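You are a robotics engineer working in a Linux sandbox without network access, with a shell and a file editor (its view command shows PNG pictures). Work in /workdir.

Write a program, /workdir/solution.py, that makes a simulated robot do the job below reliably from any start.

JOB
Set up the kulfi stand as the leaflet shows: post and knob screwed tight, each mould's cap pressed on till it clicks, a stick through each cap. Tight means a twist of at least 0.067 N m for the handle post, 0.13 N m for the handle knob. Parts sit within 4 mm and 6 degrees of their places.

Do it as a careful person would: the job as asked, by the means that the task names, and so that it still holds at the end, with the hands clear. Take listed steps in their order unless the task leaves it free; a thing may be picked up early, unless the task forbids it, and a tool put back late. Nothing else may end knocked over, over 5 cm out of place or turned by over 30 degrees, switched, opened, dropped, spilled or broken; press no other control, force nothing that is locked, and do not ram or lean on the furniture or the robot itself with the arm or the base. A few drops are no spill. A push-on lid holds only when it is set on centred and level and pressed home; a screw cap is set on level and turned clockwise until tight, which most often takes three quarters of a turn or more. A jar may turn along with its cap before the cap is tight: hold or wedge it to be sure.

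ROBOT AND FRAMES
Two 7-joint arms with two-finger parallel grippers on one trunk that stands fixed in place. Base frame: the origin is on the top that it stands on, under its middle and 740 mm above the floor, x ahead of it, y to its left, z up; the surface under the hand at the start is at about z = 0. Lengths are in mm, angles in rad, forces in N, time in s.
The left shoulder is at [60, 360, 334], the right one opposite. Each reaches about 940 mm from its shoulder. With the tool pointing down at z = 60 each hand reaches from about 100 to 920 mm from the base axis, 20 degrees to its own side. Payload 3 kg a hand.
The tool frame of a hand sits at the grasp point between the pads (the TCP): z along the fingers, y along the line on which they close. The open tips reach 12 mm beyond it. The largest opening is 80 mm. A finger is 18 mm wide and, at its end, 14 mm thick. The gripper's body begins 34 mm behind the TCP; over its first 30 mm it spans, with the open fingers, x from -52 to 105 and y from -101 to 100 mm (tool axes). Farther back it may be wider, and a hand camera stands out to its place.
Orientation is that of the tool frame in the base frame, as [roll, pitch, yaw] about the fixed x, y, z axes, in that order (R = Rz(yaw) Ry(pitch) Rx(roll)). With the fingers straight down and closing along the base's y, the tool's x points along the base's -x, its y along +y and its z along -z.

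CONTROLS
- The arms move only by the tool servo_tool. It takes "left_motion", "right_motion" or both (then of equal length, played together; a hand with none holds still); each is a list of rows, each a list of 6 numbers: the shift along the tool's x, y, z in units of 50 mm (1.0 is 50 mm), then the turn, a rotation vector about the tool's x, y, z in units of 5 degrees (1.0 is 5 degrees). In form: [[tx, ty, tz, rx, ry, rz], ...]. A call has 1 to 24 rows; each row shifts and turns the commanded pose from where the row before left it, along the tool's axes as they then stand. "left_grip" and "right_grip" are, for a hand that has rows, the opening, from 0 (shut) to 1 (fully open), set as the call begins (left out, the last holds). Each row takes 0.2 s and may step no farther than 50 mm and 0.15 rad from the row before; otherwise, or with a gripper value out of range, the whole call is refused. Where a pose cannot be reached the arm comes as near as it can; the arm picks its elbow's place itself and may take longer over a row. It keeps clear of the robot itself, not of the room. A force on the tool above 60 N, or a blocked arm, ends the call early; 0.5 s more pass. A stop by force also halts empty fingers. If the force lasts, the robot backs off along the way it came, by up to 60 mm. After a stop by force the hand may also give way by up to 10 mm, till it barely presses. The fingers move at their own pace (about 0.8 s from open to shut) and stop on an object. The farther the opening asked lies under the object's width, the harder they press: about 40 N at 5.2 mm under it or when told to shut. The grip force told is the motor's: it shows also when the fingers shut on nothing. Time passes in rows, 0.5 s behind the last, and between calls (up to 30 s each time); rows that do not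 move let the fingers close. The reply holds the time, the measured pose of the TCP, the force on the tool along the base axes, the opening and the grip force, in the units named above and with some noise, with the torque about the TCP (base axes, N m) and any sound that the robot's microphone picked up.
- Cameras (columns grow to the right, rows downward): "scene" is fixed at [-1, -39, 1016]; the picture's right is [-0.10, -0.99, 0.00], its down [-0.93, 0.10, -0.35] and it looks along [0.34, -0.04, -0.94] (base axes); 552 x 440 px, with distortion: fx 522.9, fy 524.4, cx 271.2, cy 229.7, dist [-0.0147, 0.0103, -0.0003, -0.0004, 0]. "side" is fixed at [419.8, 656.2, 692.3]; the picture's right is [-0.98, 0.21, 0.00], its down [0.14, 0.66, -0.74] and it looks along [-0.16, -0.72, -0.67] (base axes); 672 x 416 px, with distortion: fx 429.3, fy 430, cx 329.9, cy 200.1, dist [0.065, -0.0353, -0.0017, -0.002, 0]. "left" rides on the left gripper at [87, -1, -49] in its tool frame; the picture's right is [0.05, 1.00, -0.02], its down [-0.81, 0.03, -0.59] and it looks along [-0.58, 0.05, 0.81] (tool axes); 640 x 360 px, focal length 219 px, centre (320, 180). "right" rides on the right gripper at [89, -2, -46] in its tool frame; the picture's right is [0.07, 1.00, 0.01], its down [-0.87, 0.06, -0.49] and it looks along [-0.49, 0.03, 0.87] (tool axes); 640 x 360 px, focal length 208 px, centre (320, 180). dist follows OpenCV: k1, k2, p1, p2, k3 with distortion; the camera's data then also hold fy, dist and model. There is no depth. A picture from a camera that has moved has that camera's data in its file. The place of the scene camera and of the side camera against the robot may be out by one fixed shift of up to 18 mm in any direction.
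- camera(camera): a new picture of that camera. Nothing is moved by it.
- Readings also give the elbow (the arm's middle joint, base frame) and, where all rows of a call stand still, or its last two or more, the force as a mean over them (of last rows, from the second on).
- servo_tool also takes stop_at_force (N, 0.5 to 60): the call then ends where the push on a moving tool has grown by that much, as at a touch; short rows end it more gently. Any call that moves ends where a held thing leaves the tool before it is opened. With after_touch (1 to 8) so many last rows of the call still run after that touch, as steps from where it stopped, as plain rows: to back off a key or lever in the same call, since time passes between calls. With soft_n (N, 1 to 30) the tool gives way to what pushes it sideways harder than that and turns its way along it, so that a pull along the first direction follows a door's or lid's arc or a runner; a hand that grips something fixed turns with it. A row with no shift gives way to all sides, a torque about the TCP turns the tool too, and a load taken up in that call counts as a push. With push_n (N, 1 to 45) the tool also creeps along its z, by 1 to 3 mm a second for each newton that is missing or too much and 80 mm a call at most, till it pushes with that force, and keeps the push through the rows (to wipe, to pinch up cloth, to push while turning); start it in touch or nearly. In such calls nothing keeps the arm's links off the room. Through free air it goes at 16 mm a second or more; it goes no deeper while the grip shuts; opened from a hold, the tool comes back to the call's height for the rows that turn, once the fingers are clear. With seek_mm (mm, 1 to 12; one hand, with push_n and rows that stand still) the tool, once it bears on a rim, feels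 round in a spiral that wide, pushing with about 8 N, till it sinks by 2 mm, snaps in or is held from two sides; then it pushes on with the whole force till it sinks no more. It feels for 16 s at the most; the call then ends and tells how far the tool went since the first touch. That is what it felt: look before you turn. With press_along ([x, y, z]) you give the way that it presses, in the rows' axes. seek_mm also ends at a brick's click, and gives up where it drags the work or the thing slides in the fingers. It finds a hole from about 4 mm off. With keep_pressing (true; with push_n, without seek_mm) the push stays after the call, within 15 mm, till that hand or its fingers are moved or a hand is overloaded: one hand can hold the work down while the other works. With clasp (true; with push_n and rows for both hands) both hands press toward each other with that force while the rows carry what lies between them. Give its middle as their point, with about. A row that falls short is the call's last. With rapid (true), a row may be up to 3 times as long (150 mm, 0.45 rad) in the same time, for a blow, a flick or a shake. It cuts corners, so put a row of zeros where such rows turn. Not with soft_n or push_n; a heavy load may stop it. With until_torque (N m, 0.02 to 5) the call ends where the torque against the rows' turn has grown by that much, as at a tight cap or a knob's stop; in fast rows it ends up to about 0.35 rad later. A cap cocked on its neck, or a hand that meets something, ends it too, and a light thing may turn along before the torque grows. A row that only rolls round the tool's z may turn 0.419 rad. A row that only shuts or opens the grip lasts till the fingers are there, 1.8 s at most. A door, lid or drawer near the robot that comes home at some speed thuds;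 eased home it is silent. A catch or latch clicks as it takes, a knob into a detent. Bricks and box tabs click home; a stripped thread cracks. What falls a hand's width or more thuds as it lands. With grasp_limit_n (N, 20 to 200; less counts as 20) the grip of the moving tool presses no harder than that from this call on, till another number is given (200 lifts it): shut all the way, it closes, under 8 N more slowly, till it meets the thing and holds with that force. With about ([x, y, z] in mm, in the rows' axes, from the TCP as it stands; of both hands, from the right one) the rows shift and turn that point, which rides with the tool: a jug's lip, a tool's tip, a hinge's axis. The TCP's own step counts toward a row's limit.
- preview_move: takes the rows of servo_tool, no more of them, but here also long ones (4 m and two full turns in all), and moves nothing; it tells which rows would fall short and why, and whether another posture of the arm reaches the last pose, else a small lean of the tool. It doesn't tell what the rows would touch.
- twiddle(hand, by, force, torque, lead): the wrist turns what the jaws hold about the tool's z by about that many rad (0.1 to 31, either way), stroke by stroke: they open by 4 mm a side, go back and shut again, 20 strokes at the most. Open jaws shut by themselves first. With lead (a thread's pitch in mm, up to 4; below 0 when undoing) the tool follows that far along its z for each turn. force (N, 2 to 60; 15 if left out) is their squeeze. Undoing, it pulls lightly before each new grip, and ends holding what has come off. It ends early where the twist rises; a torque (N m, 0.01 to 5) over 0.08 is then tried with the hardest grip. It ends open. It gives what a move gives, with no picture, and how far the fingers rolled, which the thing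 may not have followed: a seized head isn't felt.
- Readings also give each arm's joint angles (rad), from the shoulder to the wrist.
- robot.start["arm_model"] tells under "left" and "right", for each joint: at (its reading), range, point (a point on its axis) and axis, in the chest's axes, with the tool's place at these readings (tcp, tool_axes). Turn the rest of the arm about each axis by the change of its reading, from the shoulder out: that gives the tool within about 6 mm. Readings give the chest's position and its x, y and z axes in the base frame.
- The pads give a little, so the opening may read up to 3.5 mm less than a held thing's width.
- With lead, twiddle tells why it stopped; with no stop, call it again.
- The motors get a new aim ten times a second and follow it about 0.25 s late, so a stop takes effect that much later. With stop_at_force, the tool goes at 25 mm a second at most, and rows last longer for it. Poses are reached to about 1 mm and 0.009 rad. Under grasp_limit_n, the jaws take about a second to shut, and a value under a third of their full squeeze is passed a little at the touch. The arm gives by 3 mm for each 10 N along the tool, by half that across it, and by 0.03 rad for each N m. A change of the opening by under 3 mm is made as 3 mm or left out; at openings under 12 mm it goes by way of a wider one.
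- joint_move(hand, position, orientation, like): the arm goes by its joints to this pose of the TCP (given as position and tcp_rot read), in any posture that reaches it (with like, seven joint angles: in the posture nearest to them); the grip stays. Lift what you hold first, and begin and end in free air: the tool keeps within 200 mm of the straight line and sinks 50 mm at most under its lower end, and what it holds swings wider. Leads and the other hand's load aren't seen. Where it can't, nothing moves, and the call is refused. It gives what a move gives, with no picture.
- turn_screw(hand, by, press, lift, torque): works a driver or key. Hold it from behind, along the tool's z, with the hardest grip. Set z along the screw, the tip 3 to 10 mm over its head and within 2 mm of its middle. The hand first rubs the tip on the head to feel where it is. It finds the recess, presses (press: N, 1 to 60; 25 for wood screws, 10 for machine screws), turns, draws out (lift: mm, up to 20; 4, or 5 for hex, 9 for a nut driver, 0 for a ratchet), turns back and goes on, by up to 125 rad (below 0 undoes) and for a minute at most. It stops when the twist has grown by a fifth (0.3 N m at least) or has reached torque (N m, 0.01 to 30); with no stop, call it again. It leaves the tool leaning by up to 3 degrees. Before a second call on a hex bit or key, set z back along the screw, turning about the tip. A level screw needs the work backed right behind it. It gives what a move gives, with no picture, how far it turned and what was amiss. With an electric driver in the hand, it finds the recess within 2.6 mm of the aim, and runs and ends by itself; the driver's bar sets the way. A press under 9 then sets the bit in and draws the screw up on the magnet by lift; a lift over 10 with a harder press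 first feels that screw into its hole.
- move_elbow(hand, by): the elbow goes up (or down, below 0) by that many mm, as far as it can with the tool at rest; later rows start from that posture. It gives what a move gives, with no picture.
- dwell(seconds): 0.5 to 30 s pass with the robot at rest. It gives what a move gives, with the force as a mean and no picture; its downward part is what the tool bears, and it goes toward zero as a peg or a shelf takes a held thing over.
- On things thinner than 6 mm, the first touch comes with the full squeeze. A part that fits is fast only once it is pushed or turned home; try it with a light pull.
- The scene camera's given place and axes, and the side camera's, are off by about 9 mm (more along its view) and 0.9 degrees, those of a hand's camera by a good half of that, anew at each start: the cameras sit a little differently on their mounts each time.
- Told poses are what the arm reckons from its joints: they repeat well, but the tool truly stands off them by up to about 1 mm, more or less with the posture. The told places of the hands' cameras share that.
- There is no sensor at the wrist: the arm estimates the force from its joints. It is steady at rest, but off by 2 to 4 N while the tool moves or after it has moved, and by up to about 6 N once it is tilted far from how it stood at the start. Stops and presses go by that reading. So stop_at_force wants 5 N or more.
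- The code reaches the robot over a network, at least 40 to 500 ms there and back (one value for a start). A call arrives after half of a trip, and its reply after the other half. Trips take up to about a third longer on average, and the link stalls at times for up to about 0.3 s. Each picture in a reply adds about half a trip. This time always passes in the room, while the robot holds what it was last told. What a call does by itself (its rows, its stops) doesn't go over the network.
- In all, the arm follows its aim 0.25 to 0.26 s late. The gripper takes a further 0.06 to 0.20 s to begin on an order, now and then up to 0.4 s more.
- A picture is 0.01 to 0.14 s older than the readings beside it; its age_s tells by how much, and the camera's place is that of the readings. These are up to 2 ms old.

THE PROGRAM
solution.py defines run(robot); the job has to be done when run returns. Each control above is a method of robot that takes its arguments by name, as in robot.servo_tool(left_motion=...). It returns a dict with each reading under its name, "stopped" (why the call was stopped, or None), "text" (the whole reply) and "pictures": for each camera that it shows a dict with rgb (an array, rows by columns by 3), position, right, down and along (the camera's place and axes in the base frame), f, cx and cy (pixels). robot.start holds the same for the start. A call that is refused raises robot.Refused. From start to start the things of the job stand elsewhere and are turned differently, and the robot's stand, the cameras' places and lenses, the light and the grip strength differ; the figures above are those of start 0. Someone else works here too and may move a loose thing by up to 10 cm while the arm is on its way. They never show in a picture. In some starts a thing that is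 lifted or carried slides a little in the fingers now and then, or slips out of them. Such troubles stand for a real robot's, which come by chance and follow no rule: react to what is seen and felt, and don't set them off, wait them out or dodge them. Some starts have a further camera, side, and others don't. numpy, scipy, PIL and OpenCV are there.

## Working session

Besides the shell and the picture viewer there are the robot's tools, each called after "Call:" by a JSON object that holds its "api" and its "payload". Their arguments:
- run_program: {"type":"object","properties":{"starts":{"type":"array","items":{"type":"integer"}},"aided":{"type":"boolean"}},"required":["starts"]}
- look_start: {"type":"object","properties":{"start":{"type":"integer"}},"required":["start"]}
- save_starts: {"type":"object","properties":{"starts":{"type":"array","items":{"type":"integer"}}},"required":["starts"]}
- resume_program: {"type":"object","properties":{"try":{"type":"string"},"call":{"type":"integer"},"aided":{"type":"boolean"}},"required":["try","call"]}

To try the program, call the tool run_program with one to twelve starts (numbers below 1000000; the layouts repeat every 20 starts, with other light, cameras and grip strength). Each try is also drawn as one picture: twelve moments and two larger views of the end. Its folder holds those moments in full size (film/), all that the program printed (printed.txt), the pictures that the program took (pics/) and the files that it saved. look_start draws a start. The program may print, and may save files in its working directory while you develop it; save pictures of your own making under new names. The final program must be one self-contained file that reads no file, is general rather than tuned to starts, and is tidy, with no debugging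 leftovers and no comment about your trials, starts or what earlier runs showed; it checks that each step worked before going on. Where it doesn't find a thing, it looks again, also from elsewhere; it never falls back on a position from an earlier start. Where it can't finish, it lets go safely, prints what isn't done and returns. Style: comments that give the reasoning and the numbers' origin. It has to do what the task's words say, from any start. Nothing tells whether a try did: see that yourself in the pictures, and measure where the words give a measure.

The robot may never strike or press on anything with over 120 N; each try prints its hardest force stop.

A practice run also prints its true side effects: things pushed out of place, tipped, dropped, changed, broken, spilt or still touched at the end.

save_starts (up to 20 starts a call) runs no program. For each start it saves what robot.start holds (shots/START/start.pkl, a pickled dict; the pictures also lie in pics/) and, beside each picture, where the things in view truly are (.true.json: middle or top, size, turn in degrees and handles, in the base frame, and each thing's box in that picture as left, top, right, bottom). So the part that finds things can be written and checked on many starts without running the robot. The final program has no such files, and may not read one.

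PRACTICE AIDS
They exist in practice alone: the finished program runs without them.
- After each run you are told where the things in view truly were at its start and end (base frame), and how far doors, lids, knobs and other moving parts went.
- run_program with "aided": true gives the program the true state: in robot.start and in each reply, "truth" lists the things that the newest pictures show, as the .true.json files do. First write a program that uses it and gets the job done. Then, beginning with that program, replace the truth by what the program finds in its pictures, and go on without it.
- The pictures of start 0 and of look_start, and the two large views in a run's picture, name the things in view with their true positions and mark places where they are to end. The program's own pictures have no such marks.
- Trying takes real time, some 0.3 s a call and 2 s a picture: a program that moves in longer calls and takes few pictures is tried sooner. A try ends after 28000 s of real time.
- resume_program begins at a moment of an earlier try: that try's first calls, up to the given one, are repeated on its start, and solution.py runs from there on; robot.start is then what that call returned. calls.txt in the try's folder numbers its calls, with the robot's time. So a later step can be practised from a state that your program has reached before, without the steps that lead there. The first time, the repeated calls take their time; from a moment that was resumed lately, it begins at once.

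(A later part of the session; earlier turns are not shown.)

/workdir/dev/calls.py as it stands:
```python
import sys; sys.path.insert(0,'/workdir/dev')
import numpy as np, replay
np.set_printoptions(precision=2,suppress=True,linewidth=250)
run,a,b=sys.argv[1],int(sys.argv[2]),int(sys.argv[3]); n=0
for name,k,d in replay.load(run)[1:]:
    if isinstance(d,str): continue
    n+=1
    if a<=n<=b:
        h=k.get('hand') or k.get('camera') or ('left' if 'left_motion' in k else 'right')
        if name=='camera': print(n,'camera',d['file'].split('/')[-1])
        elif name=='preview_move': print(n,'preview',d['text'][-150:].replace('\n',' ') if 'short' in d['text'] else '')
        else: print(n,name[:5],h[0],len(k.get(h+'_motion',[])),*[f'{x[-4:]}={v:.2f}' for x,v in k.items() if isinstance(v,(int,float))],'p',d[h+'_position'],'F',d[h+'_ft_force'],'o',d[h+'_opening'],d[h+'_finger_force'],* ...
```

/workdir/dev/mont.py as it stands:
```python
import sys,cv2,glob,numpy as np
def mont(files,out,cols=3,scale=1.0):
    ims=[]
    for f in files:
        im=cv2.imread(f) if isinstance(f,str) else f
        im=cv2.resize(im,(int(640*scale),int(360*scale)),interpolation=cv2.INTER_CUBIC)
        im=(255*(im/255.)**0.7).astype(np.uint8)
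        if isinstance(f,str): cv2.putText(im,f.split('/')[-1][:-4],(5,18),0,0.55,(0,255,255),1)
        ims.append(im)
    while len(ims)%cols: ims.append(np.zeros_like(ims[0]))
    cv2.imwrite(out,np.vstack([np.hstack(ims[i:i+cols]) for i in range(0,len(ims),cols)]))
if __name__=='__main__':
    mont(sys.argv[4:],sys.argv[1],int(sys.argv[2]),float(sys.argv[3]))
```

Call:
{"api": "run_program", "payload": {"starts": [20,21,22,24,25,26], "aided": true}}

```text
start 20: the program ran to its end; ended at 453 s after 308 calls; force stops 0; side effects: kulfi post was dropped, not set down; picture: runs/044_start20/film.png
truly, at the start (base frame, mm): kulfi stand middle [300.0, -29.0, 31.0], turned -86.0 degrees; kulfi mould middle [320.0, 325.0, 47.0], turned 138.0 degrees; kulfi stick middle [452.0, -174.0, 68.0], turned 102.0 degrees; kulfi mould middle [460.0, 16.0, 40.0], turned -74.0 degrees; kulfi stick middle [460.0, -211.0, 68.0], turned 102.0 degrees; kulfi mould middle [458.0, 138.0, 47.0], turned -24.0 degrees; kulfi stick middle [467.0, -247.0, 68.0], turned 102.0 degrees; kulfi mould middle [458.0, 328.0, 47.0], turned -30.0 degrees; kulfi stick middle [475.0, -284.0, 68.0], turned 102.0 degrees; kulfi mould middle [384.0, 246.0, 47.0], turned -11.0 degrees; kulfi stick middle [482.0, -320.0, 68.0], turned 102.0 degrees; kulfi mould middle [384.0, 182.0, 47.0], turned 55.0 degrees; kulfi stick middle [490.0, -357.0, 68.0], turned 102.0 degrees; handle post middle [253.0, 177.0, 48.0], turned -124.0 degrees; handle knob middle [99.0, 233.0, 12.0], turned 136.0 degrees; kulfi mould cap middle [168.0, -275.0, 8.0], turned 97.0 degrees
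truly, at the end (base frame, mm): kulfi stand middle [300.0, -29.0, 31.0], turned -86.0 degrees; kulfi mould middle [320.0, 325.0, 47.0], turned 138.0 degrees; kulfi stick middle [452.0, -174.0, 68.0], turned 102.0 degrees; kulfi mould middle [460.0, 16.0, 40.0], turned -74.0 degrees; kulfi stick middle [460.0, -211.0, 68.0], turned 102.0 degrees; kulfi mould middle [458.0, 138.0, 47.0], turned -24.0 degrees; kulfi stick middle [467.0, -247.0, 68.0], turned 102.0 degrees; kulfi mould middle [458.0, 328.0, 47.0], turned -30.0 degrees; kulfi stick middle [475.0, -284.0, 68.0], turned 102.0 degrees; kulfi mould middle [384.0, 246.0, 47.0], turned -11.0 degrees; kulfi stick middle [482.0, -320.0, 68.0], turned 102.0 degrees; kulfi mould middle [384.0, 182.0, 47.0], turned 55.0 degrees; kulfi stick middle [490.0, -357.0, 68.0], turned 102.0 degrees; handle post middle [290.0, 82.0, 40.0], turned -121.0 degrees; handle knob middle [99.0, 233.0, 12.0], turned 136.0 degrees; kulfi mould cap middle [168.0, -275.0, 8.0], turned 97.0 degrees
Setback: left the tool
Setback: no post was found that a hand can get at
Setback: no post was found that a hand can get at
Setback: no post was found that a hand can get at
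Setback: no post was found that a hand can get at
Setback: no post was found that a hand can get at
Setback: no post was found that a hand can get at
FAILED post

start 21: the program ran to its end; ended at 605 s after 416 calls; force stops 0; side effects: none; picture: runs/044_start21/film.png
truly, at the start (base frame, mm): kulfi stand middle [318.0, -63.0, 26.0], turned -90.0 degrees; kulfi mould middle [359.0, 256.0, 45.0], turned 59.0 degrees; kulfi stick middle [465.0, -222.0, 69.0], turned 90.0 degrees; kulfi mould middle [352.0, 164.0, 45.0], turned 120.0 degrees; kulfi stick middle [465.0, -265.0, 69.0], turned 90.0 degrees; kulfi mould middle [343.0, 105.0, 45.0], turned -156.0 degrees; kulfi stick middle [465.0, -307.0, 69.0], turned 90.0 degrees; kulfi mould middle [501.0, 67.0, 45.0], turned 107.0 degrees; kulfi stick middle [465.0, -350.0, 69.0], turned 90.0 degrees; kulfi mould middle [446.0, 244.0, 45.0], turned -3.0 degrees; kulfi stick middle [442.0, -399.0, 69.0], turned -12.0 degrees; kulfi mould middle [484.0, -73.0, 36.0], turned -171.0 degrees; kulfi stick middle [444.0, -424.0, 69.0], turned -27.0 degrees; handle post middle [246.0, 183.0, 45.0], turned -136.0 degrees; handle knob middle [122.0, 139.0, 4.0], turned 153.0 degrees; kulfi mould cap middle [280.0, -216.0, 9.0], turned 61.0 degrees
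truly, at the end (base frame, mm): kulfi stand middle [318.0, -63.0, 26.0], turned -90.0 degrees; kulfi mould middle [359.0, 256.0, 45.0], turned 59.0 degrees; kulfi stick middle [465.0, -222.0, 69.0], turned 90.0 degrees; kulfi mould middle [352.0, 164.0, 45.0], turned 120.0 degrees; kulfi stick middle [465.0, -265.0, 69.0], turned 90.0 degrees; kulfi mould middle [343.0, 105.0, 45.0], turned -156.0 degrees; kulfi stick middle [465.0, -307.0, 69.0], turned 90.0 degrees; kulfi mould middle [501.0, 67.0, 45.0], turned 107.0 degrees; kulfi stick middle [465.0, -350.0, 69.0], turned 90.0 degrees; kulfi mould middle [446.0, 244.0, 45.0], turned -3.0 degrees; kulfi stick middle [442.0, -399.0, 69.0], turned -12.0 degrees; kulfi mould middle [484.0, -73.0, 36.0], turned -171.0 degrees; kulfi stick middle [444.0, -424.0, 69.0], turned -27.0 degrees; handle post middle [313.0, -2.0, 55.0], turned -175.0 degrees; handle knob middle [122.0, 139.0, 4.0], turned 153.0 degrees; kulfi mould cap middle [280.0, -216.0, 9.0], turned 61.0 degrees
Setback: left the tool
Setback: no post was found that a hand can get at
Setback: no post was found that a hand can get at
Setback: no post was found that a hand can get at
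Setback: no post was found that a hand can get at
Setback: no post was found that a hand can get at
Setback: no post was found that a hand can get at
FAILED post

start 22: the program ran to its end; ended at 199 s after 143 calls; force stops 0; side effects: none; picture: runs/044_start22/film.png
truly, at the start (base frame, mm): kulfi stand middle [286.0, 14.0, 33.0], turned -86.0 degrees; kulfi mould middle [285.0, 402.0, 51.0], turned 137.0 degrees; kulfi stick middle [444.0, -141.0, 74.0], turned 94.0 degrees; kulfi mould middle [334.0, 303.0, 51.0], turned 119.0 degrees; kulfi stick middle [447.0, -182.0, 74.0], turned 94.0 degrees; kulfi mould middle [294.0, 215.0, 51.0], turned 150.0 degrees; kulfi stick middle [450.0, -224.0, 74.0], turned 94.0 degrees; kulfi mould middle [437.0, 239.0, 51.0], turned -162.0 degrees; kulfi stick middle [453.0, -266.0, 74.0], turned 94.0 degrees; kulfi mould middle [399.0, 314.0, 51.0], turned 174.0 degrees; kulfi stick middle [455.0, -307.0, 74.0], turned 94.0 degrees; kulfi mould middle [356.0, 219.0, 51.0], turned -32.0 degrees; kulfi stick middle [458.0, -349.0, 74.0], turned 94.0 degrees; handle post middle [198.0, 257.0, 51.0], turned -137.0 degrees; handle knob middle [167.0, 233.0, 19.0], turned 135.0 degrees; kulfi mould cap middle [274.0, -169.0, 16.0], turned -49.0 degrees
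truly, at the end (base frame, mm): kulfi stand middle [286.0, 14.0, 33.0], turned -86.0 degrees; kulfi mould middle [285.0, 402.0, 51.0], turned 137.0 degrees; kulfi stick middle [444.0, -141.0, 74.0], turned 94.0 degrees; kulfi mould middle [334.0, 303.0, 51.0], turned 119.0 degrees; kulfi stick middle [447.0, -182.0, 74.0], turned 94.0 degrees; kulfi mould middle [294.0, 215.0, 51.0], turned 150.0 degrees; kulfi stick middle [450.0, -224.0, 74.0], turned 94.0 degrees; kulfi mould middle [437.0, 239.0, 51.0], turned -162.0 degrees; kulfi stick middle [453.0, -266.0, 74.0], turned 94.0 degrees; kulfi mould middle [399.0, 314.0, 51.0], turned 174.0 degrees; kulfi stick middle [455.0, -307.0, 74.0], turned 94.0 degrees; kulfi mould middle [356.0, 219.0, 51.0], turned -32.0 degrees; kulfi stick middle [458.0, -349.0, 74.0], turned 94.0 degrees; handle post middle [274.0, 187.0, 15.0], turned -137.0 degrees; handle knob middle [167.0, 233.0, 19.0], turned 135.0 degrees; kulfi mould cap middle [274.0, -169.0, 16.0], turned -49.0 degrees
Setback: left the tool
Setback: no post was found that a hand can get at
Setback: no post was found that a hand can get at
Setback: no post was found that a hand can get at
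Setback: no post was found that a hand can get at
Setback: no post was found that a hand can get at
Setback: no post was found that a hand can get at
FAILED post

start 24: the program ran to its end; ended at 1146 s after 638 calls; force stops 0; side effects: kulfi post was dropped, not set down; picture: runs/044_start24/film.png
truly, at the start (base frame, mm): kulfi stand middle [285.0, 110.0, 32.0], turned -88.0 degrees; kulfi mould middle [318.0, 508.0, 50.0], turned 167.0 degrees; kulfi stick middle [453.0, -45.0, 74.0], turned 90.0 degrees; kulfi mould middle [371.0, 325.0, 50.0], turned 135.0 degrees; kulfi stick middle [453.0, -86.0, 74.0], turned 90.0 degrees; kulfi mould middle [437.0, 241.0, 50.0], turned 26.0 degrees; kulfi stick middle [453.0, -128.0, 74.0], turned 90.0 degrees; kulfi mould middle [317.0, 418.0, 50.0], turned -23.0 degrees; kulfi stick middle [454.0, -170.0, 74.0], turned 90.0 degrees; kulfi mould middle [408.0, 381.0, 50.0], turned -150.0 degrees; kulfi stick middle [454.0, -212.0, 74.0], turned 90.0 degrees; kulfi mould middle [424.0, 144.0, 42.0], turned 25.0 degrees; kulfi stick middle [454.0, -254.0, 74.0], turned 90.0 degrees; handle post middle [206.0, 325.0, 51.0], turned 89.0 degrees; handle knob middle [167.0, 301.0, 19.0], turned -124.0 degrees; kulfi mould cap middle [58.0, -98.0, 7.0], turned 118.0 degrees
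truly, at the end (base frame, mm): kulfi stand middle [285.0, 110.0, 32.0], turned -88.0 degrees; kulfi mould middle [318.0, 508.0, 50.0], turned 167.0 degrees; kulfi stick middle [453.0, -45.0, 74.0], turned 90.0 degrees; kulfi mould middle [371.0, 325.0, 50.0], turned 135.0 degrees; kulfi stick middle [453.0, -86.0, 74.0], turned 90.0 degrees; kulfi mould middle [437.0, 241.0, 50.0], turned 26.0 degrees; kulfi stick middle [453.0, -128.0, 74.0], turned 90.0 degrees; kulfi mould middle [317.0, 418.0, 50.0], turned -23.0 degrees; kulfi stick middle [454.0, -170.0, 74.0], turned 90.0 degrees; kulfi mould middle [408.0, 381.0, 50.0], turned -150.0 degrees; kulfi stick middle [454.0, -212.0, 74.0], turned 90.0 degrees; kulfi mould middle [424.0, 144.0, 42.0], turned 25.0 degrees; kulfi stick middle [454.0, -254.0, 74.0], turned 90.0 degrees; handle post middle [277.0, 182.0, 49.0], turned 58.0 degrees; handle knob middle [167.0, 301.0, 19.0], turned -124.0 degrees; kulfi mould cap middle [58.0, -98.0, 7.0], turned 118.0 degrees
Setback: left the tool
Setback: a post is no longer where it was
Setback: no post was found that a hand can get at
Setback: no post was found that a hand can get at
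Setback: no post was found that a hand can get at
Setback: no post was found that a hand can get at
Setback: no post was found that a hand can get at
FAILED post

start 25: the program ran to its end; ended at 558 s after 325 calls; force stops 3, the hardest at 87 N; side effects: none; picture: runs/044_start25/film.png
truly, at the start (base frame, mm): kulfi stand middle [312.0, -74.0, 31.0], turned -90.0 degrees; kulfi mould middle [348.0, 298.0, 49.0], turned 63.0 degrees; kulfi stick middle [465.0, -245.0, 72.0], turned 89.0 degrees; kulfi mould middle [374.0, 185.0, 49.0], turned 86.0 degrees; kulfi stick middle [464.0, -287.0, 72.0], turned 89.0 degrees; kulfi mould middle [322.0, 106.0, 49.0], turned 131.0 degrees; kulfi stick middle [463.0, -328.0, 72.0], turned 89.0 degrees; kulfi mould middle [463.0, 269.0, 49.0], turned 83.0 degrees; kulfi stick middle [463.0, -369.0, 72.0], turned 89.0 degrees; kulfi mould middle [470.0, 14.0, 41.0], turned -137.0 degrees; kulfi stick middle [462.0, -411.0, 72.0], turned 89.0 degrees; kulfi mould middle [389.0, 128.0, 49.0], turned -55.0 degrees; kulfi stick middle [461.0, -452.0, 72.0], turned 89.0 degrees; handle post middle [227.0, 147.0, 49.0], turned -140.0 degrees; handle knob middle [239.0, 248.0, 18.0], turned 130.0 degrees; kulfi mould cap middle [236.0, -313.0, 14.0], turned -137.0 degrees
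truly, at the end (base frame, mm): kulfi stand middle [312.0, -74.0, 31.0], turned -90.0 degrees; kulfi mould middle [345.0, 297.0, 49.0], turned 63.0 degrees; kulfi stick middle [468.0, -246.0, 72.0], turned 90.0 degrees; kulfi mould middle [369.0, 183.0, 49.0], turned 86.0 degrees; kulfi stick middle [468.0, -287.0, 72.0], turned 89.0 degrees; kulfi mould middle [320.0, 105.0, 49.0], turned 132.0 degrees; kulfi stick middle [467.0, -328.0, 72.0], turned 89.0 degrees; kulfi mould middle [459.0, 268.0, 49.0], turned 84.0 degrees; kulfi stick middle [466.0, -370.0, 72.0], turned 89.0 degrees; kulfi mould middle [470.0, 14.0, 41.0], turned -137.0 degrees; kulfi stick middle [467.0, -410.0, 72.0], turned 89.0 degrees; kulfi mould middle [384.0, 125.0, 49.0], turned -54.0 degrees; kulfi stick middle [467.0, -454.0, 72.0], turned 87.0 degrees; handle post middle [121.0, 125.0, 5.0], turned 180.0 degrees; handle knob middle [234.0, 245.0, 18.0], turned 130.0 degrees; kulfi mould cap middle [239.0, -313.0, 14.0], turned -137.0 degrees
Setback: left the tool
Setback: a post had fallen over
Setback: stopped in row 12 (right hand): the force on the tool passed its limit at 85 N (the readings are from after the stop); the commanded pose is now the measured one
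Setback: stopped in row 13 (right hand): the arm was blocked (hand on something outside); the commanded pose is now the measured one
Setback: stopped in row 13 (right hand): the arm was blocked (hand on something outside); the commanded pose is now the measured one
Setback: stopped in row 14 (right hand): the force on the tool passed its limit at 87 N (the readings are from after the stop); the commanded pose is now the measured one
Setback: stopped in row 12 (right hand): the force on the tool passed its limit at 81 N (the readings are from after the stop); the commanded pose is now the measured one
FAILED post

start 26: the program ran to its end; ended at 1855 s after 1251 calls; force stops 0; side effects: kulfi stick3 is still touched; picture: runs/044_start26/film.png
truly, at the start (base frame, mm): kulfi stand middle [285.0, 164.0, 22.0], turned -81.0 degrees; kulfi mould middle [244.0, 452.0, 38.0], turned 150.0 degrees; kulfi stick middle [434.0, 3.0, 59.0], turned 100.0 degrees; kulfi mould middle [409.0, 333.0, 38.0], turned -82.0 degrees; kulfi stick middle [441.0, -34.0, 59.0], turned 100.0 degrees; kulfi mould middle [407.0, 224.0, 30.0], turned 106.0 degrees; kulfi stick middle [447.0, -71.0, 59.0], turned 100.0 degrees; kulfi mould middle [341.0, 521.0, 38.0], turned -139.0 degrees; kulfi stick middle [454.0, -108.0, 59.0], turned 100.0 degrees; kulfi mould middle [319.0, 412.0, 38.0], turned -114.0 degrees; kulfi stick middle [460.0, -145.0, 59.0], turned 100.0 degrees; kulfi mould middle [351.0, 322.0, 38.0], turned 152.0 degrees; kulfi stick middle [467.0, -182.0, 59.0], turned 100.0 degrees; handle post middle [188.0, 349.0, 38.0], turned 111.0 degrees; handle knob middle [92.0, 466.0, 2.0], turned -72.0 degrees; kulfi mould cap middle [123.0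, -88.0, -1.0], turned -139.0 degrees
truly, at the end (base frame, mm): kulfi stand middle [285.0, 164.0, 22.0], turned -91.0 degrees; kulfi mould middle [287.0, 222.0, 38.0], turned 159.0 degrees; kulfi stick middle [434.0, 3.0, 59.0], turned 100.0 degrees; kulfi mould middle [337.0, 194.0, 38.0], turned -93.0 degrees; kulfi stick middle [441.0, -34.0, 59.0], turned 100.0 degrees; kulfi mould middle [285.0, 105.0, 38.0], turned 86.0 degrees; kulfi stick middle [447.0, -71.0, 59.0], turned 100.0 degrees; kulfi mould middle [335.0, 134.0, 38.0], turned -127.0 degrees; kulfi stick middle [334.0, 16.0, 245.0], turned 111.0 degrees; kulfi mould middle [235.0, 135.0, 38.0], turned 135.0 degrees; kulfi stick middle [460.0, -147.0, 59.0], turned 97.0 degrees; kulfi mould middle [401.0, 276.0, 6.0], turned 34.0 degrees; kulfi stick middle [467.0, -182.0, 59.0], turned 100.0 degrees; handle post middle [285.0, 164.0, 83.0], turned -89.0 degrees; handle knob middle [285.0, 164.0, 125.0], turned 141.0 degrees; kulfi mould cap middle [287.0, 222.0, 78.0], turned -48.0 degrees
Setback: left the tool
Setback: left the tool
Setback: no mould was found that a hand can get at
Setback: no mould was found that a hand can get at
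Setback: no mould was found that a hand can get at
Setback: no mould was found that a hand can get at
Setback: no mould was found that a hand can get at
Setback: no mould was found that a hand can get at
FAILED mould
Setback: the hand met something beside a cap
Setback: a cap met the mould's rim
Setback: no free seat was within reach
Setback: no free seat was within reach
Setback: a cap met the mould's rim
Setback: a cap met the mould's rim
Setback: a cap met the mould's rim
FAILED cap
Setback: the left arm fell short
Setback: the left arm fell short
Setback: the left arm fell short
Setback: the left arm fell short
Setback: the left arm fell short
Setback: the left arm fell short
Setback: the left arm fell short
FAILED stick
Setback: the left arm fell short
Setback: the left arm fell short
Setback: the left arm can't get there
Setback: the left arm can't get there
Setback: the left arm can't get there
Setback: the left arm can't get there
Setback: the left arm can't get there
```

```bash
cd /workdir/runs; for s in 20 21 22 24 25; do echo "=== $s"; sed -n '/DROP/,$p' 044_start$s/log.txt | grep -v "< survey" | cut -c1-230 | head -22; done
```

```text
=== 20
[117 169s] DROP post [287.   80.  234.5]
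[118 170s] !! TROUBLE left the tool in add/place/dropping
[118 170s] > recover
[120 172s] > add post
[120 172s] < search mould = None [287.  80.   0.]
[130 182s] < note_fallen post (V,V,V) [287.  80.   0.] 200 = 
[139 194s] < note_fallen post (V,V,V) [259.93  33.57  43.  ] 200 = 
[148 206s] < note_fallen post (V,V,V) [409.84  38.8   43.  ] 200 = 
[157 218s] < note_fallen post (V,V,V) [253.3  223.45  43.  ] 200 = 
[168 233s] < note_fallen post (V,V,V) [110.02  28.33  43.  ] 200 = 
[179 249s] < note_fallen post (V,V,V) [403.21 228.69  43.  ] 200 = 
[189 264s] < note_fallen post (V,V,V) [103.39 218.22  43.  ] 200 = 
[201 284s] < note_fallen post (V,V,V) [247.37 393.35  43.  ] 200 = 
[212 299s] < note_fallen post (V,V,V) [397.28 398.58  43.  ] 200 = 
[222 312s] < note_fallen post (V,V,V) [ 270.75 -276.24   43.  ] 200 = 
[236 342s] < note_fallen post (V,V,V) [ 97.46 388.11  43.  ] 200 = 
[251 362s] < note_fallen post (V,V,V) [ 420.66 -271.01   43.  ] 200 = 
[262 381s] < note_fallen post (V,V,V) [ 120.84 -281.48   43.  ] 200 = 
[272 395s] < note_fallen post (V,V,V) [ 276.68 -446.14   43.  ] 200 = 
[283 411s] < note_fallen post (V,V,V) [ 426.59 -440.91   43.  ] 200 = [ 643.8  -429.59   24.85] ax [ 0.91  0.03 -0.42] l 0.48 F 
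[292 422s] < note_fallen post (V,V,V) [ 643.8  -429.59   24.85] 60 = [ 637.19 -430.53   22.8 ] ax [-0.92 -0.04  0.38] l 0.52 F 
[301 435s] < note_fallen post (V,V,V) [ 126.77 -451.38   43.  ] 200 = 
=== 21
[168 234s] DROP post [318.4 -63.7 255.6]
[169 235s] !! TROUBLE left the tool in add/place/dropping
[169 235s] > recover
[172 238s] > add post
[172 238s] < search mould = None [318.4 -63.6   0. ]
[184 256s] < note_fallen post (V,V,V) [318.4 -63.6   0. ] 200 = [310.1   -1.21  59.22] ax [-0.03  0.99 -0.17] l 0.46 F err[-2.9  0.8  4.2]
[198 278s] < note_fallen post (V,V,V) [310.1   -1.21  59.22] 60 = [313.31  -1.63  55.16] ax [-0.1   1.    0.01] l 0.47 F err[0.3 0.4 0.2]
[207 290s] < note_fallen post (V,V,V) [278.05   1.69  43.  ] 200 = 
[216 301s] < note_fallen post (V,V,V) [428.03  -0.93  43.  ] 200 = 
[226 315s] < note_fallen post (V,V,V) [128.08   4.31  43.  ] 200 = 
[240 338s] < note_fallen post (V,V,V) [ 272.64 -308.26   43.  ] 200 = [ 148.53 -400.73    3.  ] ax [0.   1.   0.01] l 0.45 F 
[250 353s] < note_fallen post (V,V,V) [ 148.53 -400.73    3.  ] 60 = 
[265 372s] < note_fallen post (V,V,V) [281.37 191.66  43.  ] 200 = 
[278 391s] < note_fallen post (V,V,V) [ 422.62 -310.88   43.  ] 200 = 
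[291 410s] < note_fallen post (V,V,V) [431.35 189.04  43.  ] 200 = 
[305 432s] < note_fallen post (V,V,V) [ 122.67 -305.65   43.  ] 200 = 
[318 454s] < note_fallen post (V,V,V) [131.39 194.28  43.  ] 200 = 
[331 471s] < note_fallen post (V,V,V) [ 269.68 -478.24   43.  ] 200 = [ 182.38 -279.9    -1.95] ax [-0.    1.   -0.05] l 0.46 F 
[342 489s] < note_fallen post (V,V,V) [ 182.38 -279.9    -1.95] 60 = 
[355 507s] < note_fallen post (V,V,V) [284.34 361.63  43.  ] 200 = 
[369 525s] < note_fallen post (V,V,V) [ 419.65 -480.86   43.  ] 200 = [ 560.5  -510.06    4.97] ax [-0.5  -0.84  0.22] l 0.45 F 
[378 540s] < note_fallen post (V,V,V) [ 560.5  -510.06    4.97] 60 = 
=== 22
[116 161s] DROP post [238.1 226.2 218.2]
[117 162s] !! TROUBLE left the tool in add/place/dropping
[117 162s] > recover
[119 164s] > add post
[119 164s] < search mould = None [238.1 226.1   0. ]
[128 171s] < note_fallen post (V,V,V) [238.1 226.1   0. ] 200 = [274.43 185.95  15.35] ax [ 0.67 -0.74  0.03] l 0.80 F err[ 0.4 -1.1  0.4]
[137 182s] < note_fallen post (V,V,V) [274.43 185.95  15.35] 60 = [274.67 185.89  15.32] ax [ 0.68 -0.74 -0.01] l 0.83 F err[ 0.7 -1.1  0.3]
[137 182s] < search post = None [238.1 226.1   0. ]
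[137 182s] !! TROUBLE no post was found that a hand can get at in choose_part
[137 182s] > recover
[138 189s] > add post
[138 189s] < search mould = None [238.1 226.1   0. ]
[138 189s] < search post = None [238.1 226.1   0. ]
[138 189s] !! TROUBLE no post was found that a hand can get at in choose_part
[138 189s] > recover
[139 191s] > add post
[139 191s] < search mould = None [238.1 226.1   0. ]
[139 191s] < search post = None [238.1 226.1   0. ]
[139 191s] !! TROUBLE no post was found that a hand can get at in choose_part
[139 191s] > recover
[140 193s] > add post
[140 193s] < search mould = None [238.1 226.1   0. ]
=== 24
[177 320s] DROP post [283.8 176.2 257.7]
[178 321s] !! TROUBLE left the tool in add/place/dropping
[178 321s] > recover
[180 324s] > add post
[180 324s] < search mould = None [283.8 176.3   0. ]
[190 337s] < note_fallen post (V,V,V) [283.8 176.3   0. ] 200 = 
[200 353s] < note_fallen post (V,V,V) [236.93 166.57  43.  ] 200 = 
[210 369s] < note_fallen post (V,V,V) [386.84 171.8   43.  ] 200 = 
[221 391s] < note_fallen post (V,V,V) [230.3  356.45  43.  ] 200 = 
[229 414s]    joints off left [ 73.19  45.86 203.93  -0.84   0.55] [ 1.47 -0.21 -0.09  2.64  0.27  1.21  0.38] [ 1.32 -0.21  0.06  2.64  0.3   1.21  0.36]
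[233 417s] < note_fallen post (V,V,V) [ 87.02 161.33  43.  ] 200 = [110.03 270.15   3.51] ax [-1.   -0.02  0.05] l 0.46 F 
[242 432s] < note_fallen post (V,V,V) [110.03 270.15   3.51] 60 = 
[254 452s] < note_fallen post (V,V,V) [380.21 361.69  43.  ] 200 = 
[266 480s] < note_fallen post (V,V,V) [ 80.39 351.22  43.  ] 200 = 
[280 506s] < note_fallen post (V,V,V) [ 247.75 -143.24   43.  ] 200 = 
[289 520s] < note_fallen post (V,V,V) [ 397.66 -138.01   43.  ] 200 = 
[302 541s] < note_fallen post (V,V,V) [224.37 526.35  43.  ] 200 = [140.27 432.27   6.45] ax [ 0.03 -1.    0.03] l 0.46 F 
[313 560s] < note_fallen post (V,V,V) [140.27 432.27   6.45] 60 = 
[325 581s] < note_fallen post (V,V,V) [374.28 531.58  43.  ] 200 = 
[336 601s] < note_fallen post (V,V,V) [  97.84 -148.48   43.  ] 200 = [  85.46 -269.      3.14] ax [-1.   -0.03 -0.04] l 0.46 F 
[342 614s] < note_fallen post (V,V) [  85.46 -269.      3.14] 60 = 
[356 641s] < note_fallen post (V,V,V) [ 74.46 521.11  43.  ] 200 = [169.98 709.11  33.24] ax [ 0.03 -1.    0.01] l 0.48 F 
=== 25
[114 198s] DROP post [227.  147.5 253. ]
[115 199s] !! TROUBLE left the tool in add/place/dropping
[115 199s] > recover
[117 202s] > add post
[117 202s] < search mould = None [227.  147.5   0. ]
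[127 212s] < note_fallen post (V,V,V) [227.  147.5   0. ] 200 = [204.46 177.46  22.56] ax [ 0.48 -0.85  0.22] l 0.89 F err[ 5.5 -9.5  2.6]
[136 227s] < note_fallen post (V,V,V) [204.46 177.46  22.56] 60 = [198.17 188.41  20.06] ax [-0.49  0.85 -0.19] l 0.94 F err[-0.8  1.4  0.1]
[136 227s] < search post = None [227.  147.5   0. ]
[136 227s] < choose_part post = (left,False,post[219.94 150.75  28.6 ])
[147 246s] < note_fallen post (V,V,V) [198.17 188.41  20.06] 60 = [198.56 187.88  19.85] ax [-0.49  0.85 -0.21] l 0.97 F err[-0.4  0.9 -0.2]
[147 246s] < nearest post [198.17 188.41  20.06] = [220.1  150.22  28.95  -0.02   0.    -0.  ] 0.97 err[-0.4  0.9 -0.2]
[148 246s] < choose_grasp left False post[220.1  150.22  28.95] (V,V,V) = [197.56 189.63  19.42  -1.05   0.45] 
[154 260s] > seize left post[220.2  149.92  29.34] [197.67 189.3   19.65  -1.05   0.45]
[156 264s] < seize left post[220.2  149.92  29.34] [197.67 189.3   19.65  -1.05   0.45] = [197.7  188.6   19.9   -1.06   0.45] open 16.2 upright 2.23
[157 266s] < take post = open 16.2 w 16.5 held [-36.32   0.   -27.78   0.     0.     0.  ]
[157 266s] > set_upright left
[172 291s]    stopped: stopped in row 18 (left hand): the force on the tool changed by as much as was asked; the commanded pose now l
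[173 292s]    stopped: stopped in row 1 (left hand): the force on the tool changed by as much as was asked; the commanded pose now li
[176 297s] < set_upright left = [120.32 129.32  14.12  -1.57   0.45]
[176 297s] !! TROUBLE a post had fallen over in add/place
[176 297s] > recover
[179 302s] > add post
```

```bash
cd /workdir; ls runs/044_start20/film; python3 dev/mont.py v/a.png 3 0.75 $(for s in 20 21 22 24 25 26; do ls runs/044_start$s/film/* | tail -1; done)
```

```text
00_0s.png
01_38s.png
02_59s.png
03_92s.png
04_111s.png
05_145s.png
06_172s.png
07_215s.png
08_257s.png
09_325s.png
10_381s.png
11_453s.png
```

View /workdir/v/a.png

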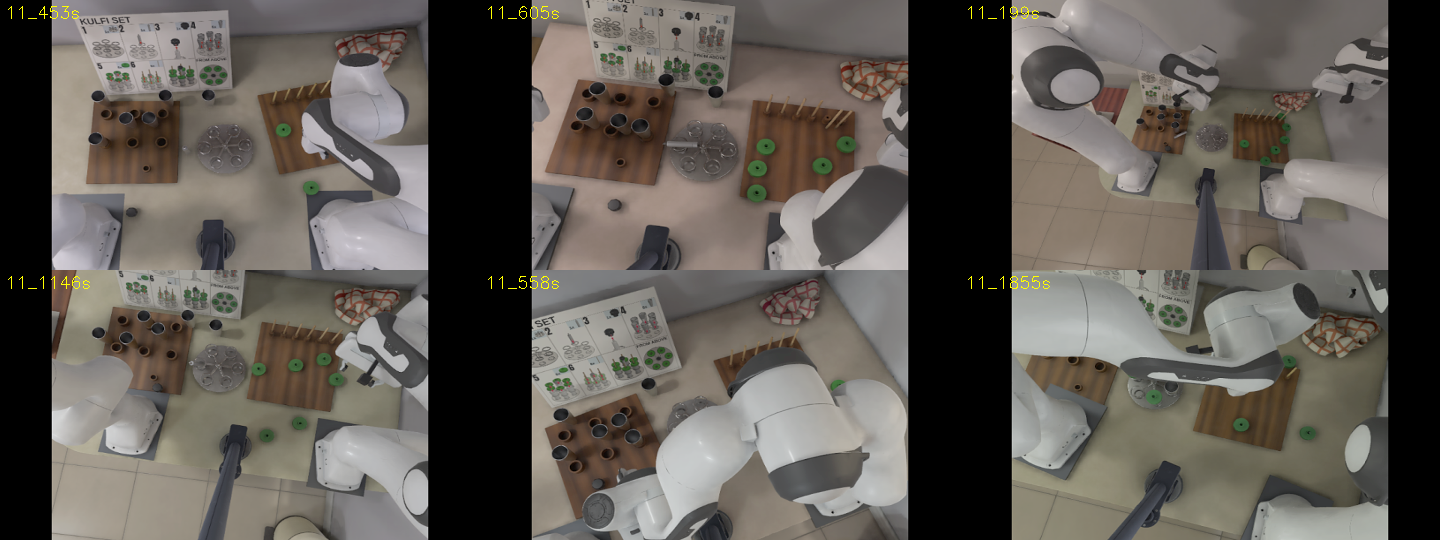

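```bash
cd /workdir/runs; echo; sed -n '/^\[179 /,$p' 044_start25/log.txt | grep -v "< survey" | cut -c1-200 | head -30; echo ==== 26; sed -n '/DROP/,$p' 044_start26/log.txt | grep -E "DROP|note_fallen.*= .|TROUBLE|choose_|seize.*=|confirm|lower|FAILED|bring" | cut -c1-220 | head -70
```

```text
[179 302s] > add post
[179 302s] < search mould = None [120.32 129.32   0.  ]
[189 318s] < note_fallen post (V,V,V) [120.32 129.32   0.  ] 200 = [121.56 128.93   5.5 ] ax [0.   1.   0.04] l 0.76 F err[-0.4  0.9  0.5]
[199 337s] < note_fallen post (V,V,V) [121.56 128.93   5.5 ] 60 = [121.79 129.01   7.2 ] ax [0.   1.   0.02] l 0.75 F err[-0.2  1.   2.2]
[199 337s] < search post = None [120.32 129.32   0.  ]
[199 337s] < choose_part post = (right,False,post[121.65  84.69   6.16])
[208 362s]    robot says no right [100.66 119.63 243.     0.82   0.  ]  row 5,6,7,8,9 (row 5: the arm would meet the other arm; short by 6.0 mm and 0.105 rad; another posture of the arm reaches the la
[211 371s]    joints off right [100.66 119.63 243.     0.82   0.  ] [ 1.38 -0.08  0.11  2.41  0.01  0.81  0.66] [ 1.26 -0.08  0.23  2.42  0.03  0.81  0.64]
[214 372s]    robot says no right [209.65 154.84 203.93   0.56   0.55]  row 2,3,4,5,6 (row 2: the arm would meet the other arm; short by 6.0 mm and 0.035 rad; another posture of the arm reaches the la
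[218 381s] < note_fallen post (V,V,V) [121.79 129.01   7.2 ] 60 = [122.69 128.81   8.46] ax [0.01 1.   0.1 ] l 0.51 F err[0.7 0.8 3.5]
[218 381s] < nearest post [121.79 129.01   7.2 ] = [121.65  84.69   6.16   0.    -0.19  -0.02] 0.75 err[-0.2  1.   2.2]
[219 381s]    robot says no right [121.8  131.07  12.19   4.71  -0.3 ]  row 21,22,23,24 (row 21: the arm would meet the other arm; short by 77.0 mm and 0.052 rad; another posture of the arm reaches th
[220 381s]    robot says no right [121.8  131.07  38.48   4.71  -0.3 ]  row 22,23,24 (row 22: the arm would meet the other arm; short by 15.0 mm and 0.052 rad; another posture of the arm reaches the l
[221 381s]    robot says no right [121.8  131.07  12.19   4.71  -0.3 ]  row 21,22,23,24 (row 21: the arm would meet the other arm; short by 5.0 mm and 0.017 rad; another posture of the arm reaches the
[222 381s]    robot says no right [121.8  131.07  38.48   4.71  -0.3 ]  row 22,23,24 (row 22: the arm would meet the other arm; short by 4.0 mm and 0.017 rad; another posture of the arm reaches the la
[223 381s] < choose_grasp right False post[121.65  84.69   6.16] (V,V,V) = [121.8  131.07  11.27   4.71  -0.15] 
[230 403s] > seize right post[121.75  84.8    5.16] [121.86 131.12  11.79   4.71  -0.15]
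[232 407s] < seize right post[121.75  84.8    5.16] [121.86 131.12  11.79   4.71  -0.15] = [121.5  131.    11.6    4.71  -0.15] open 15.1 upright 1.37
[233 408s] < take post = open 15.1 w 16.5 held [-44.75   0.    13.13   0.     0.     0.  ]
[233 408s] > set_upright right
[251 439s]    stopped: stopped in row 12 (right hand): the force on the tool passed its limit at 85 N (the readings are from after th
[251 439s] !! TROUBLE stopped in row 12 (right hand): the force on the tool passed its limit at 85 N (the readings are from after the stop); the commanded pose is now the measured one in set_upright/t
[251 439s] > recover
[253 443s] > add post
[253 443s] > set_upright right
[267 464s]    stopped: stopped in row 13 (right hand): the arm was blocked (hand on something outside); the commanded pose is now the
[267 464s] !! TROUBLE stopped in row 13 (right hand): the arm was blocked (hand on something outside); the commanded pose is now the measured one in set_upright/travel/_checked_play/play
[267 464s] > recover
[269 467s] > add post
[269 467s] > set_upright right
==== 26
[264 434s] DROP knob [191.7 537.3 190.9]
[265 436s] !! TROUBLE left the tool in add/place/dropping
[279 452s] < choose_part knob = (left,False,knob[186.13 540.45  -3.6 ])
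[290 466s] < note_fallen knob (V,V,V) [186.13 540.45   8.13] 60 = [186.   540.44   8.11] ax [0. 0. 1.] l 0.89  err[-0.  -0.6 -0.9]
[292 466s] < choose_grasp left False knob[186.   540.44  -3.62] (V,V,V) = [186.   540.44  16.09   0.92   0.45] 
[299 480s] < seize left knob[185.89 540.5   -3.25] [185.89 540.5   16.46   0.92   0.45] = [185.9  541.1   16.3    0.92   0.46] open 27.0 upright 0.46
[310 495s] < bring left False = (0,[284.42 163.12 133.7   -0.39   0.46]) held [-8.19  0.   17.76  0.    0.    0.  ]
[312 499s] < lower left [284.42 163.12 140.27  -0.39   0.46] 16 = 0.83
[430 720s] < confirm knob left 0 = 0.00 off [0. 0. 0.] err[ 0.3 -0.7  0.9] True
[430 720s] < choose_part mould = (left,False,mould[244.28 451.57  -2.45])
[445 742s] < choose_grasp left False mould[244.59 451.7   -2.25] (V,V,V) = [244.59 451.7   74.7    0.52   0.6 ] 
[454 755s] < seize left mould[244.45 451.74  -2.19] [244.45 451.74  74.77   0.52   0.6 ] = [244.3  451.3   74.6    0.53   0.6 ] open 38.5 upright 0.60
[466 770s] < bring left False = (1,[294.25 220.55  73.11   0.52   0.61]) held [-42.15  -0.05  61.87  -0.01  -0.65  -0.01]
[468 775s] < lower left [294.25 220.55  73.11   0.52   0.61] 16 = 1.49
[477 787s] < confirm mould left 1 = 0.92 off [ 0.47  0.47 -1.03] err[ 0.1  0.5 -0.9] True
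[477 787s] < choose_part mould = (left,False,mould[319.09 412.17  -1.95])
[491 806s] < choose_grasp left False mould[319.07 412.19  -2.19] (V,V,V) = [319.07 412.19  74.77   0.26   0.45] 
[500 819s] < seize left mould[318.94 412.21  -2.35] [318.94 412.21  74.6    0.26   0.45] = [319.1  413.2   73.9    0.26   0.45] open 38.0 upright 0.45
[513 837s] < bring left False = (3,[231.57 141.47  72.05  -1.83   0.46]) held [-31.6   -0.12  66.72  -0.03  -0.59  -0.01]
[515 842s] < lower left [231.57 141.47  72.05  -1.83   0.46] 16 = 1.75
[524 853s] < confirm mould left 3 = 0.99 off [-0.53 -0.3  -0.35] err[ 0.4  0.1 -0.2] True
[524 853s] < choose_part mould = (left,False,mould[408.99 333.17  -1.74])
[537 868s] < choose_grasp left False mould[409.18 333.16  -2.3 ] (V,V,V) = [409.18 333.16  74.66  -0.13   0.45] 
[543 878s] < seize left mould[409.03 333.18  -2.53] [409.03 333.18  74.43  -0.13   0.45] = [409.3  332.7   73.9   -0.13   0.45] open 37.4 upright 0.45
[554 890s] < bring left False = (0,[339.58 184.93  73.39  -0.52   0.46]) held [-32.41  -0.3   67.8   -0.1   -0.25  -0.05]
[556 896s] < lower left [339.58 184.93  73.39  -0.52   0.46] 16 = 0.91
[565 905s] < confirm mould left 0 = 0.98 off [ 1.24  0.02 -0.11] err[ 0.  -0.1  0. ] True
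[565 905s] < choose_part mould = (left,False,mould[406.48 223.49  -9.7 ])
[578 918s] < choose_grasp left False mould[406.47 223.74  -9.7 ] (V,V,V) = [406.47 223.74  67.25  -0.39   0.45] 
[586 932s] < seize left mould[406.35 223.73  -9.75] [406.35 223.73  67.21  -0.39   0.45] = [406.1  223.2   68.    -0.39   0.45] open 38.0 upright 0.45
[597 944s] < bring left False = (4,[277.38 106.67  74.91  -0.92   0.46]) held [-33.18  -0.07  69.11  -0.11  -0.51  -0.05]
[599 949s] < lower left [277.38 106.67  74.91  -0.92   0.46] 16 = 0.79
[609 960s] < confirm mould left 4 = 0.96 off [-0.14  0.12 -0.03] err[-0.2 -0.9  0.1] True
[609 960s] < choose_part mould = (left,False,mould[341.05 520.85  -2.13])
[622 976s] < choose_grasp left False mould[340.83 520.81  -2.21] (V,V,V) = [340.83 520.81  74.75   0.52   0.45] 
[631 990s] < seize left mould[340.8  520.73  -2.22] [340.8  520.73  74.73   0.52   0.45] = [340.1  520.1   75.     0.52   0.45] open 37.7 upright 0.45
[643 1006s] < bring left False = (5,[330.84 128.72  73.05   0.52   0.45]) held [-32.08   0.11  67.58   0.06  -0.45   0.03]
[645 1011s] < lower left [330.84 128.72  73.05   0.52   0.45] 16 = 2.05
[654 1022s] < confirm mould left 5 = 0.96 off [ 0.54 -0.34 -0.19] err[-0.4 -0.7 -0.1] True
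[654 1022s] < choose_part mould = (right,False,mould[350.54 321.75  -2.45])
[673 1054s] < choose_grasp right False mould[350.44 321.07  -2.89] (V,V,V) = [350.44 321.07  74.07   0.26   0.45] 
[681 1067s] < seize right mould[350.46 321.16  -2.28] [350.46 321.16  74.67   0.26   0.45] = [350.4  321.4   74.4    0.26   0.45] open 37.4 upright 0.45
[688 1073s] DROP mould [347.3 313.4 240.1]
[689 1075s] !! TROUBLE left the tool in add/place/dropping
[704 1099s] < note_fallen mould (V,V,V) [347.3 313.4   0. ] 200 = [401.9  276.75   7.95] ax [ 0.74 -0.67  0.09] l 0.85 F err[0.9 0.8 2. ]
[714 1113s] < note_fallen mould (V,V,V) [401.9  276.75   7.95] 60 = [402.09 276.58   8.04] ax [ 0.73 -0.67  0.14] l 0.84 F err[1.1 0.6 2. ]
[714 1113s] !! TROUBLE no mould was found that a hand can get at in choose_part
[715 1118s] !! TROUBLE no mould was found that a hand can get at in choose_part
[716 1120s] !! TROUBLE no mould was found that a hand can get at in choose_part
[717 1122s] !! TROUBLE no mould was found that a hand can get at in choose_part
[718 1124s] !! TROUBLE no mould was found that a hand can get at in choose_part
[719 1126s] !! TROUBLE no mould was found that a hand can get at in choose_part
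[719 1126s] FAILED mould
[742 1157s] < choose_part cap = (right,False,cap[261.82 -33.68  -1.34])
[758 1170s] < choose_grasp right False cap[261.69 -33.61  -2.67] (V,V,V) = [261.83 -33.49  14.05   0.61   0.45] 
[764 1182s] < seize right cap[261.68 -33.41  -2.67] [261.71 -33.45  14.05   0.61   0.45] = [262.1  -33.3   14.3    0.6    0.45] open 43.9 upright 0.46
[779 1198s] < bring right False = (3,[231.33 142.17  87.45   3.01   0.46]) held [-7.09  0.05 15.92  0.   -0.11  0.  ]
[781 1202s] < lower right [231.33 142.17  87.45   3.01   0.46] 14 = -0.45
[797 1228s] < confirm cap right 3 = 0.93 off [ 0.22 -0.07 -1.59]  True
[807 1240s] < choose_part cap = (right,False,cap[123.17 -89.15 -10.42])
[820 1256s] < choose_grasp right False cap[123.36 -88.94  -9.77] (V,V,V) = [123.73 -89.07   6.94   0.26   0.45] 
[829 1271s] < seize right cap[123.3  -88.82 -10.53] [123.43 -89.1    6.19   0.26   0.45] = [123.2  -89.3    6.3    0.26   0.45] open 43.4 upright 0.46
[839 1285s] < bring right False = (1,[293.98 221.67  86.7    1.7    0.48]) held [-7.16 -0.36 15.06  0.   -0.8   0.  ]
[841 1289s] < lower right [293.98 221.67  86.7    1.7    0.48] 14 = -0.10
[857 1312s] < confirm cap right 1 = 0.82 off [-0.12 -0.16 -1.03] err[ 0.3 -1.1 -0.5] True
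[867 1323s] < choose_part cap = (right,False,cap[ 353.16 -107.92   -2.64])
[878 1334s] < choose_grasp right False cap[ 353.41 -107.74   -2.  ] (V,V,V) = [ 353.16 -108.05   14.12    0.57    0.3 ] 
[886 1347s] < seize right cap[ 353.45 -107.77   -2.39] [ 353.13 -108.01   13.73    0.57    0.3 ] = [ 353.6  -107.3    14.2     0.57    0.3 ] open 43.8 upright 0.32
[895 1357s] < bring right False = (5,[331.94 128.46  86.81   0.39   0.33]) held [-4.6  -0.46 16.16  0.   -0.29  0.  ]
[897 1362s] < lower right [331.94 128.46  86.81   0.39   0.33] 14 = 0.09
```

```bash
cd /workdir/runs; python3 ../dev/calls.py 044_start25 247 253 q | cut -c1-260; echo; sed -n '/^\[897 /,$p' 044_start26/log.txt | grep -E "DROP|note_fallen.*= .|TROUBLE|choose_|seize.*=|confirm|lower|FAILED|bring|track" | cut -c1-200 | head -50; ls 044_start25/film 044_start26/film
```

```text
247 servo r 7 p [386.6, -250.2, 231.5] F [-0.4, 1.2, -0.9] o 15.2 42.2 q [ 0.23 -0.13  0.1   2.46  0.01  1.36 -0.01]  
248 camera 285_right.png
249 preview 
250 preview 
251 servo r 13 p [403.7, -264.7, 172.5] F [0.4, 1.4, 3.9] o 15.2 42.0 q [ 0.2   0.51  0.07  1.97 -0.01  1.93  0.03] STOP 
252 servo r 3 p [403.6, -264.7, 172.6] F [-0.5, 1.4, 9.6] o 15.2 41.9 q [ 0.2   0.51  0.07  1.97 -0.01  1.94  0.03]  
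253 servo r 4 p [404.3, -264.2, 231.0] F [0.0, 0.4, -1.3] o 15.2 41.8 q [ 0.2   0.41  0.07  1.95 -0.01  2.06  0.03]  

[897 1362s] < lower right [331.94 128.46  86.81   0.39   0.33] 14 = 0.09
[914 1385s] < track_stand (V,V) = 0.40 [285.82 163.49  -9.73  21.78] err[ 0.8 -0.5 -0.3]
[914 1385s] < confirm cap right 5 = 0.90 off [-1.34 -0.24 -1.45]  True
[923 1395s] < choose_part cap = (right,False,cap[ 522.37 -168.31   -5.52])
[935 1409s] < choose_grasp right False cap[ 522.67 -168.26   -6.21] (V,V,V) = [ 524.14 -167.78   10.44    0.22    0.45] 
[942 1421s] !! TROUBLE the hand met something beside a cap in seize
[944 1425s] < choose_part cap = (left,False,cap[ 522.08 -168.04   -5.55])
[996 1464s] < choose_grasp left False cap[ 523.11 -167.7    -6.63] (V,V,V) = [ 524.07 -167.28    7.33   -0.44    0.  ] 
[1006 1489s] < seize left cap[ 522.32 -167.73   -5.24] [ 524.22 -167.25    8.6    -0.44    0.  ] = [ 523.6  -168.     10.1    -0.44   -0.  ] open 44.3 upright -0.15
[1013 1501s] < track_stand (V) = 0.71 [285.93 164.17  -9.73  21.75] err[ 0.9  0.2 -0.3]
[1015 1503s] < track_stand (V) = 1.35 [287.1  164.14  -9.73  21.57] err[ 2.1  0.1 -0.3]
[1018 1507s] < bring left False = (0,[341.75 186.01  83.53  -3.8   -0.13]) held [ 1.9   0.2  13.36  0.08 -1.22 -0.01]
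[1020 1509s] < lower left [341.75 186.01  83.53  -3.8   -0.13] 14 = 9.47
[1020 1509s] !! TROUBLE a cap met the mould's rim in add/place/press_cap
[1030 1525s] < track_stand (V,V) = 1.84 [285.49 164.1   -9.73  21.8 ] err[ 0.5  0.1 -0.3]
[1040 1543s] < track_stand (V,V) = 0.81 [285.82 163.37  -9.73  21.81] err[ 0.8 -0.6 -0.3]
[1059 1580s] < track_stand (V,V) = 4.24 [ 285.95  163.96   -9.73 -208.62] err[-0.  -0.  -0.3]
[1059 1580s] !! TROUBLE no free seat was within reach in turn_stand
[1071 1600s] < track_stand (V,V) = 0.78 [ 285.65  164.63   -9.73 -208.66] err[-0.3  0.6 -0.3]
[1082 1619s] < track_stand (V,V) = 0.66 [ 286.09  164.14   -9.73 -208.65] err[ 0.1  0.1 -0.3]
[1102 1653s] < track_stand (V,V) = 2.87 [ 286.35  163.19   -9.73 -330.27] err[ 1.3 -0.8 -0.3]
[1102 1653s] !! TROUBLE no free seat was within reach in turn_stand
[1113 1672s] < track_stand (V,V) = 0.73 [ 285.92  163.75   -9.73 -330.3 ] err[ 0.9 -0.3 -0.3]
[1124 1688s] < bring left True = (0,[333.37 196.56  82.42  -3.67  -0.13]) held [ 6.5   1.38 11.62  0.82 -1.15 -0.11]
[1126 1691s] < lower left [333.37 196.56  82.42  -3.67  -0.13] 14 = 12.28
[1126 1691s] !! TROUBLE a cap met the mould's rim in add/place/press_cap
[1136 1707s] < track_stand (V,V) = 0.28 [ 286.07  163.9    -9.73 -330.36] err[ 1.1 -0.1 -0.3]
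[1147 1722s] < bring left True = (0,[333.2  196.83  81.95  -3.67  -0.13]) held [ 6.87  1.36 11.09  0.97 -1.01 -0.13]
[1149 1725s] < lower left [333.2  196.83  81.95  -3.67  -0.13] 14 = 12.75
[1149 1725s] !! TROUBLE a cap met the mould's rim in add/place/press_cap
[1159 1741s] < track_stand (V,V) = 0.10 [ 286.    163.85   -9.73 -330.35] err[ 1.  -0.1 -0.3]
[1169 1756s] < bring left True = (0,[333.69 196.38  81.96  -3.67  -0.14]) held [ 6.25  1.28 11.16  1.02 -0.62 -0.14]
[1171 1758s] < lower left [333.69 196.38  81.96  -3.67  -0.14] 14 = 12.64
[1171 1758s] !! TROUBLE a cap met the mould's rim in add/place/press_cap
[1171 1758s] FAILED cap
[1185 1782s] < choose_part stick = (left,False,stick[ 453.02 -108.11   -1.73])
[1199 1798s] < choose_grasp left False stick[ 453.87 -107.4    -1.73] (V,V,V) = [ 453.87 -107.4   110.89   -0.92    0.3 ] 
[1207 1813s] < seize left stick[ 453.43 -107.33   -1.73] [ 453.43 -107.33  110.89   -0.92    0.3 ] = [ 453.4  -107.9   110.5    -0.92    0.3 ] open 5.6 upright 0.30
[1209 1816s] !! TROUBLE the left arm fell short in bring/get_clear/rise/_checked_play/play
[1211 1818s] !! TROUBLE the left arm fell short in recover/get_clear/rise/_checked_play/play
[1213 1820s] !! TROUBLE the left arm fell short in recover/get_clear/rise/_checked_play/play
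[1215 1823s] !! TROUBLE the left arm fell short in recover/get_clear/rise/_checked_play/play
[1217 1825s] !! TROUBLE the left arm fell short in recover/get_clear/rise/_checked_play/play
[1219 1828s] !! TROUBLE the left arm fell short in recover/get_clear/rise/_checked_play/play
[1221 1830s] !! TROUBLE the left arm fell short in recover/get_clear/rise/_checked_play/play
[1221 1830s] FAILED stick
[1223 1832s] !! TROUBLE the left arm fell short in recover/get_clear/rise/_checked_play/play
[1225 1835s] !! TROUBLE the left arm fell short in recover/get_clear/rise/_checked_play/play
[1227 1835s] !! TROUBLE the left arm can't get there in put_back/travel
[1235 1842s] !! TROUBLE the left arm can't get there in put_back/travel
044_start25/film:
00_0s.png
01_39s.png
02_67s.png
03_94s.png
04_121s.png
05_157s.png
06_184s.png
07_235s.png
08_297s.png
09_371s.png
10_467s.png
11_558s.png

044_start26/film:
00_0s.png
01_62s.png
02_116s.png
03_183s.png
04_286s.png
05_438s.png
06_677s.png
07_833s.png
08_1024s.png
09_1269s.png
10_1564s.png
11_1855s.png
```

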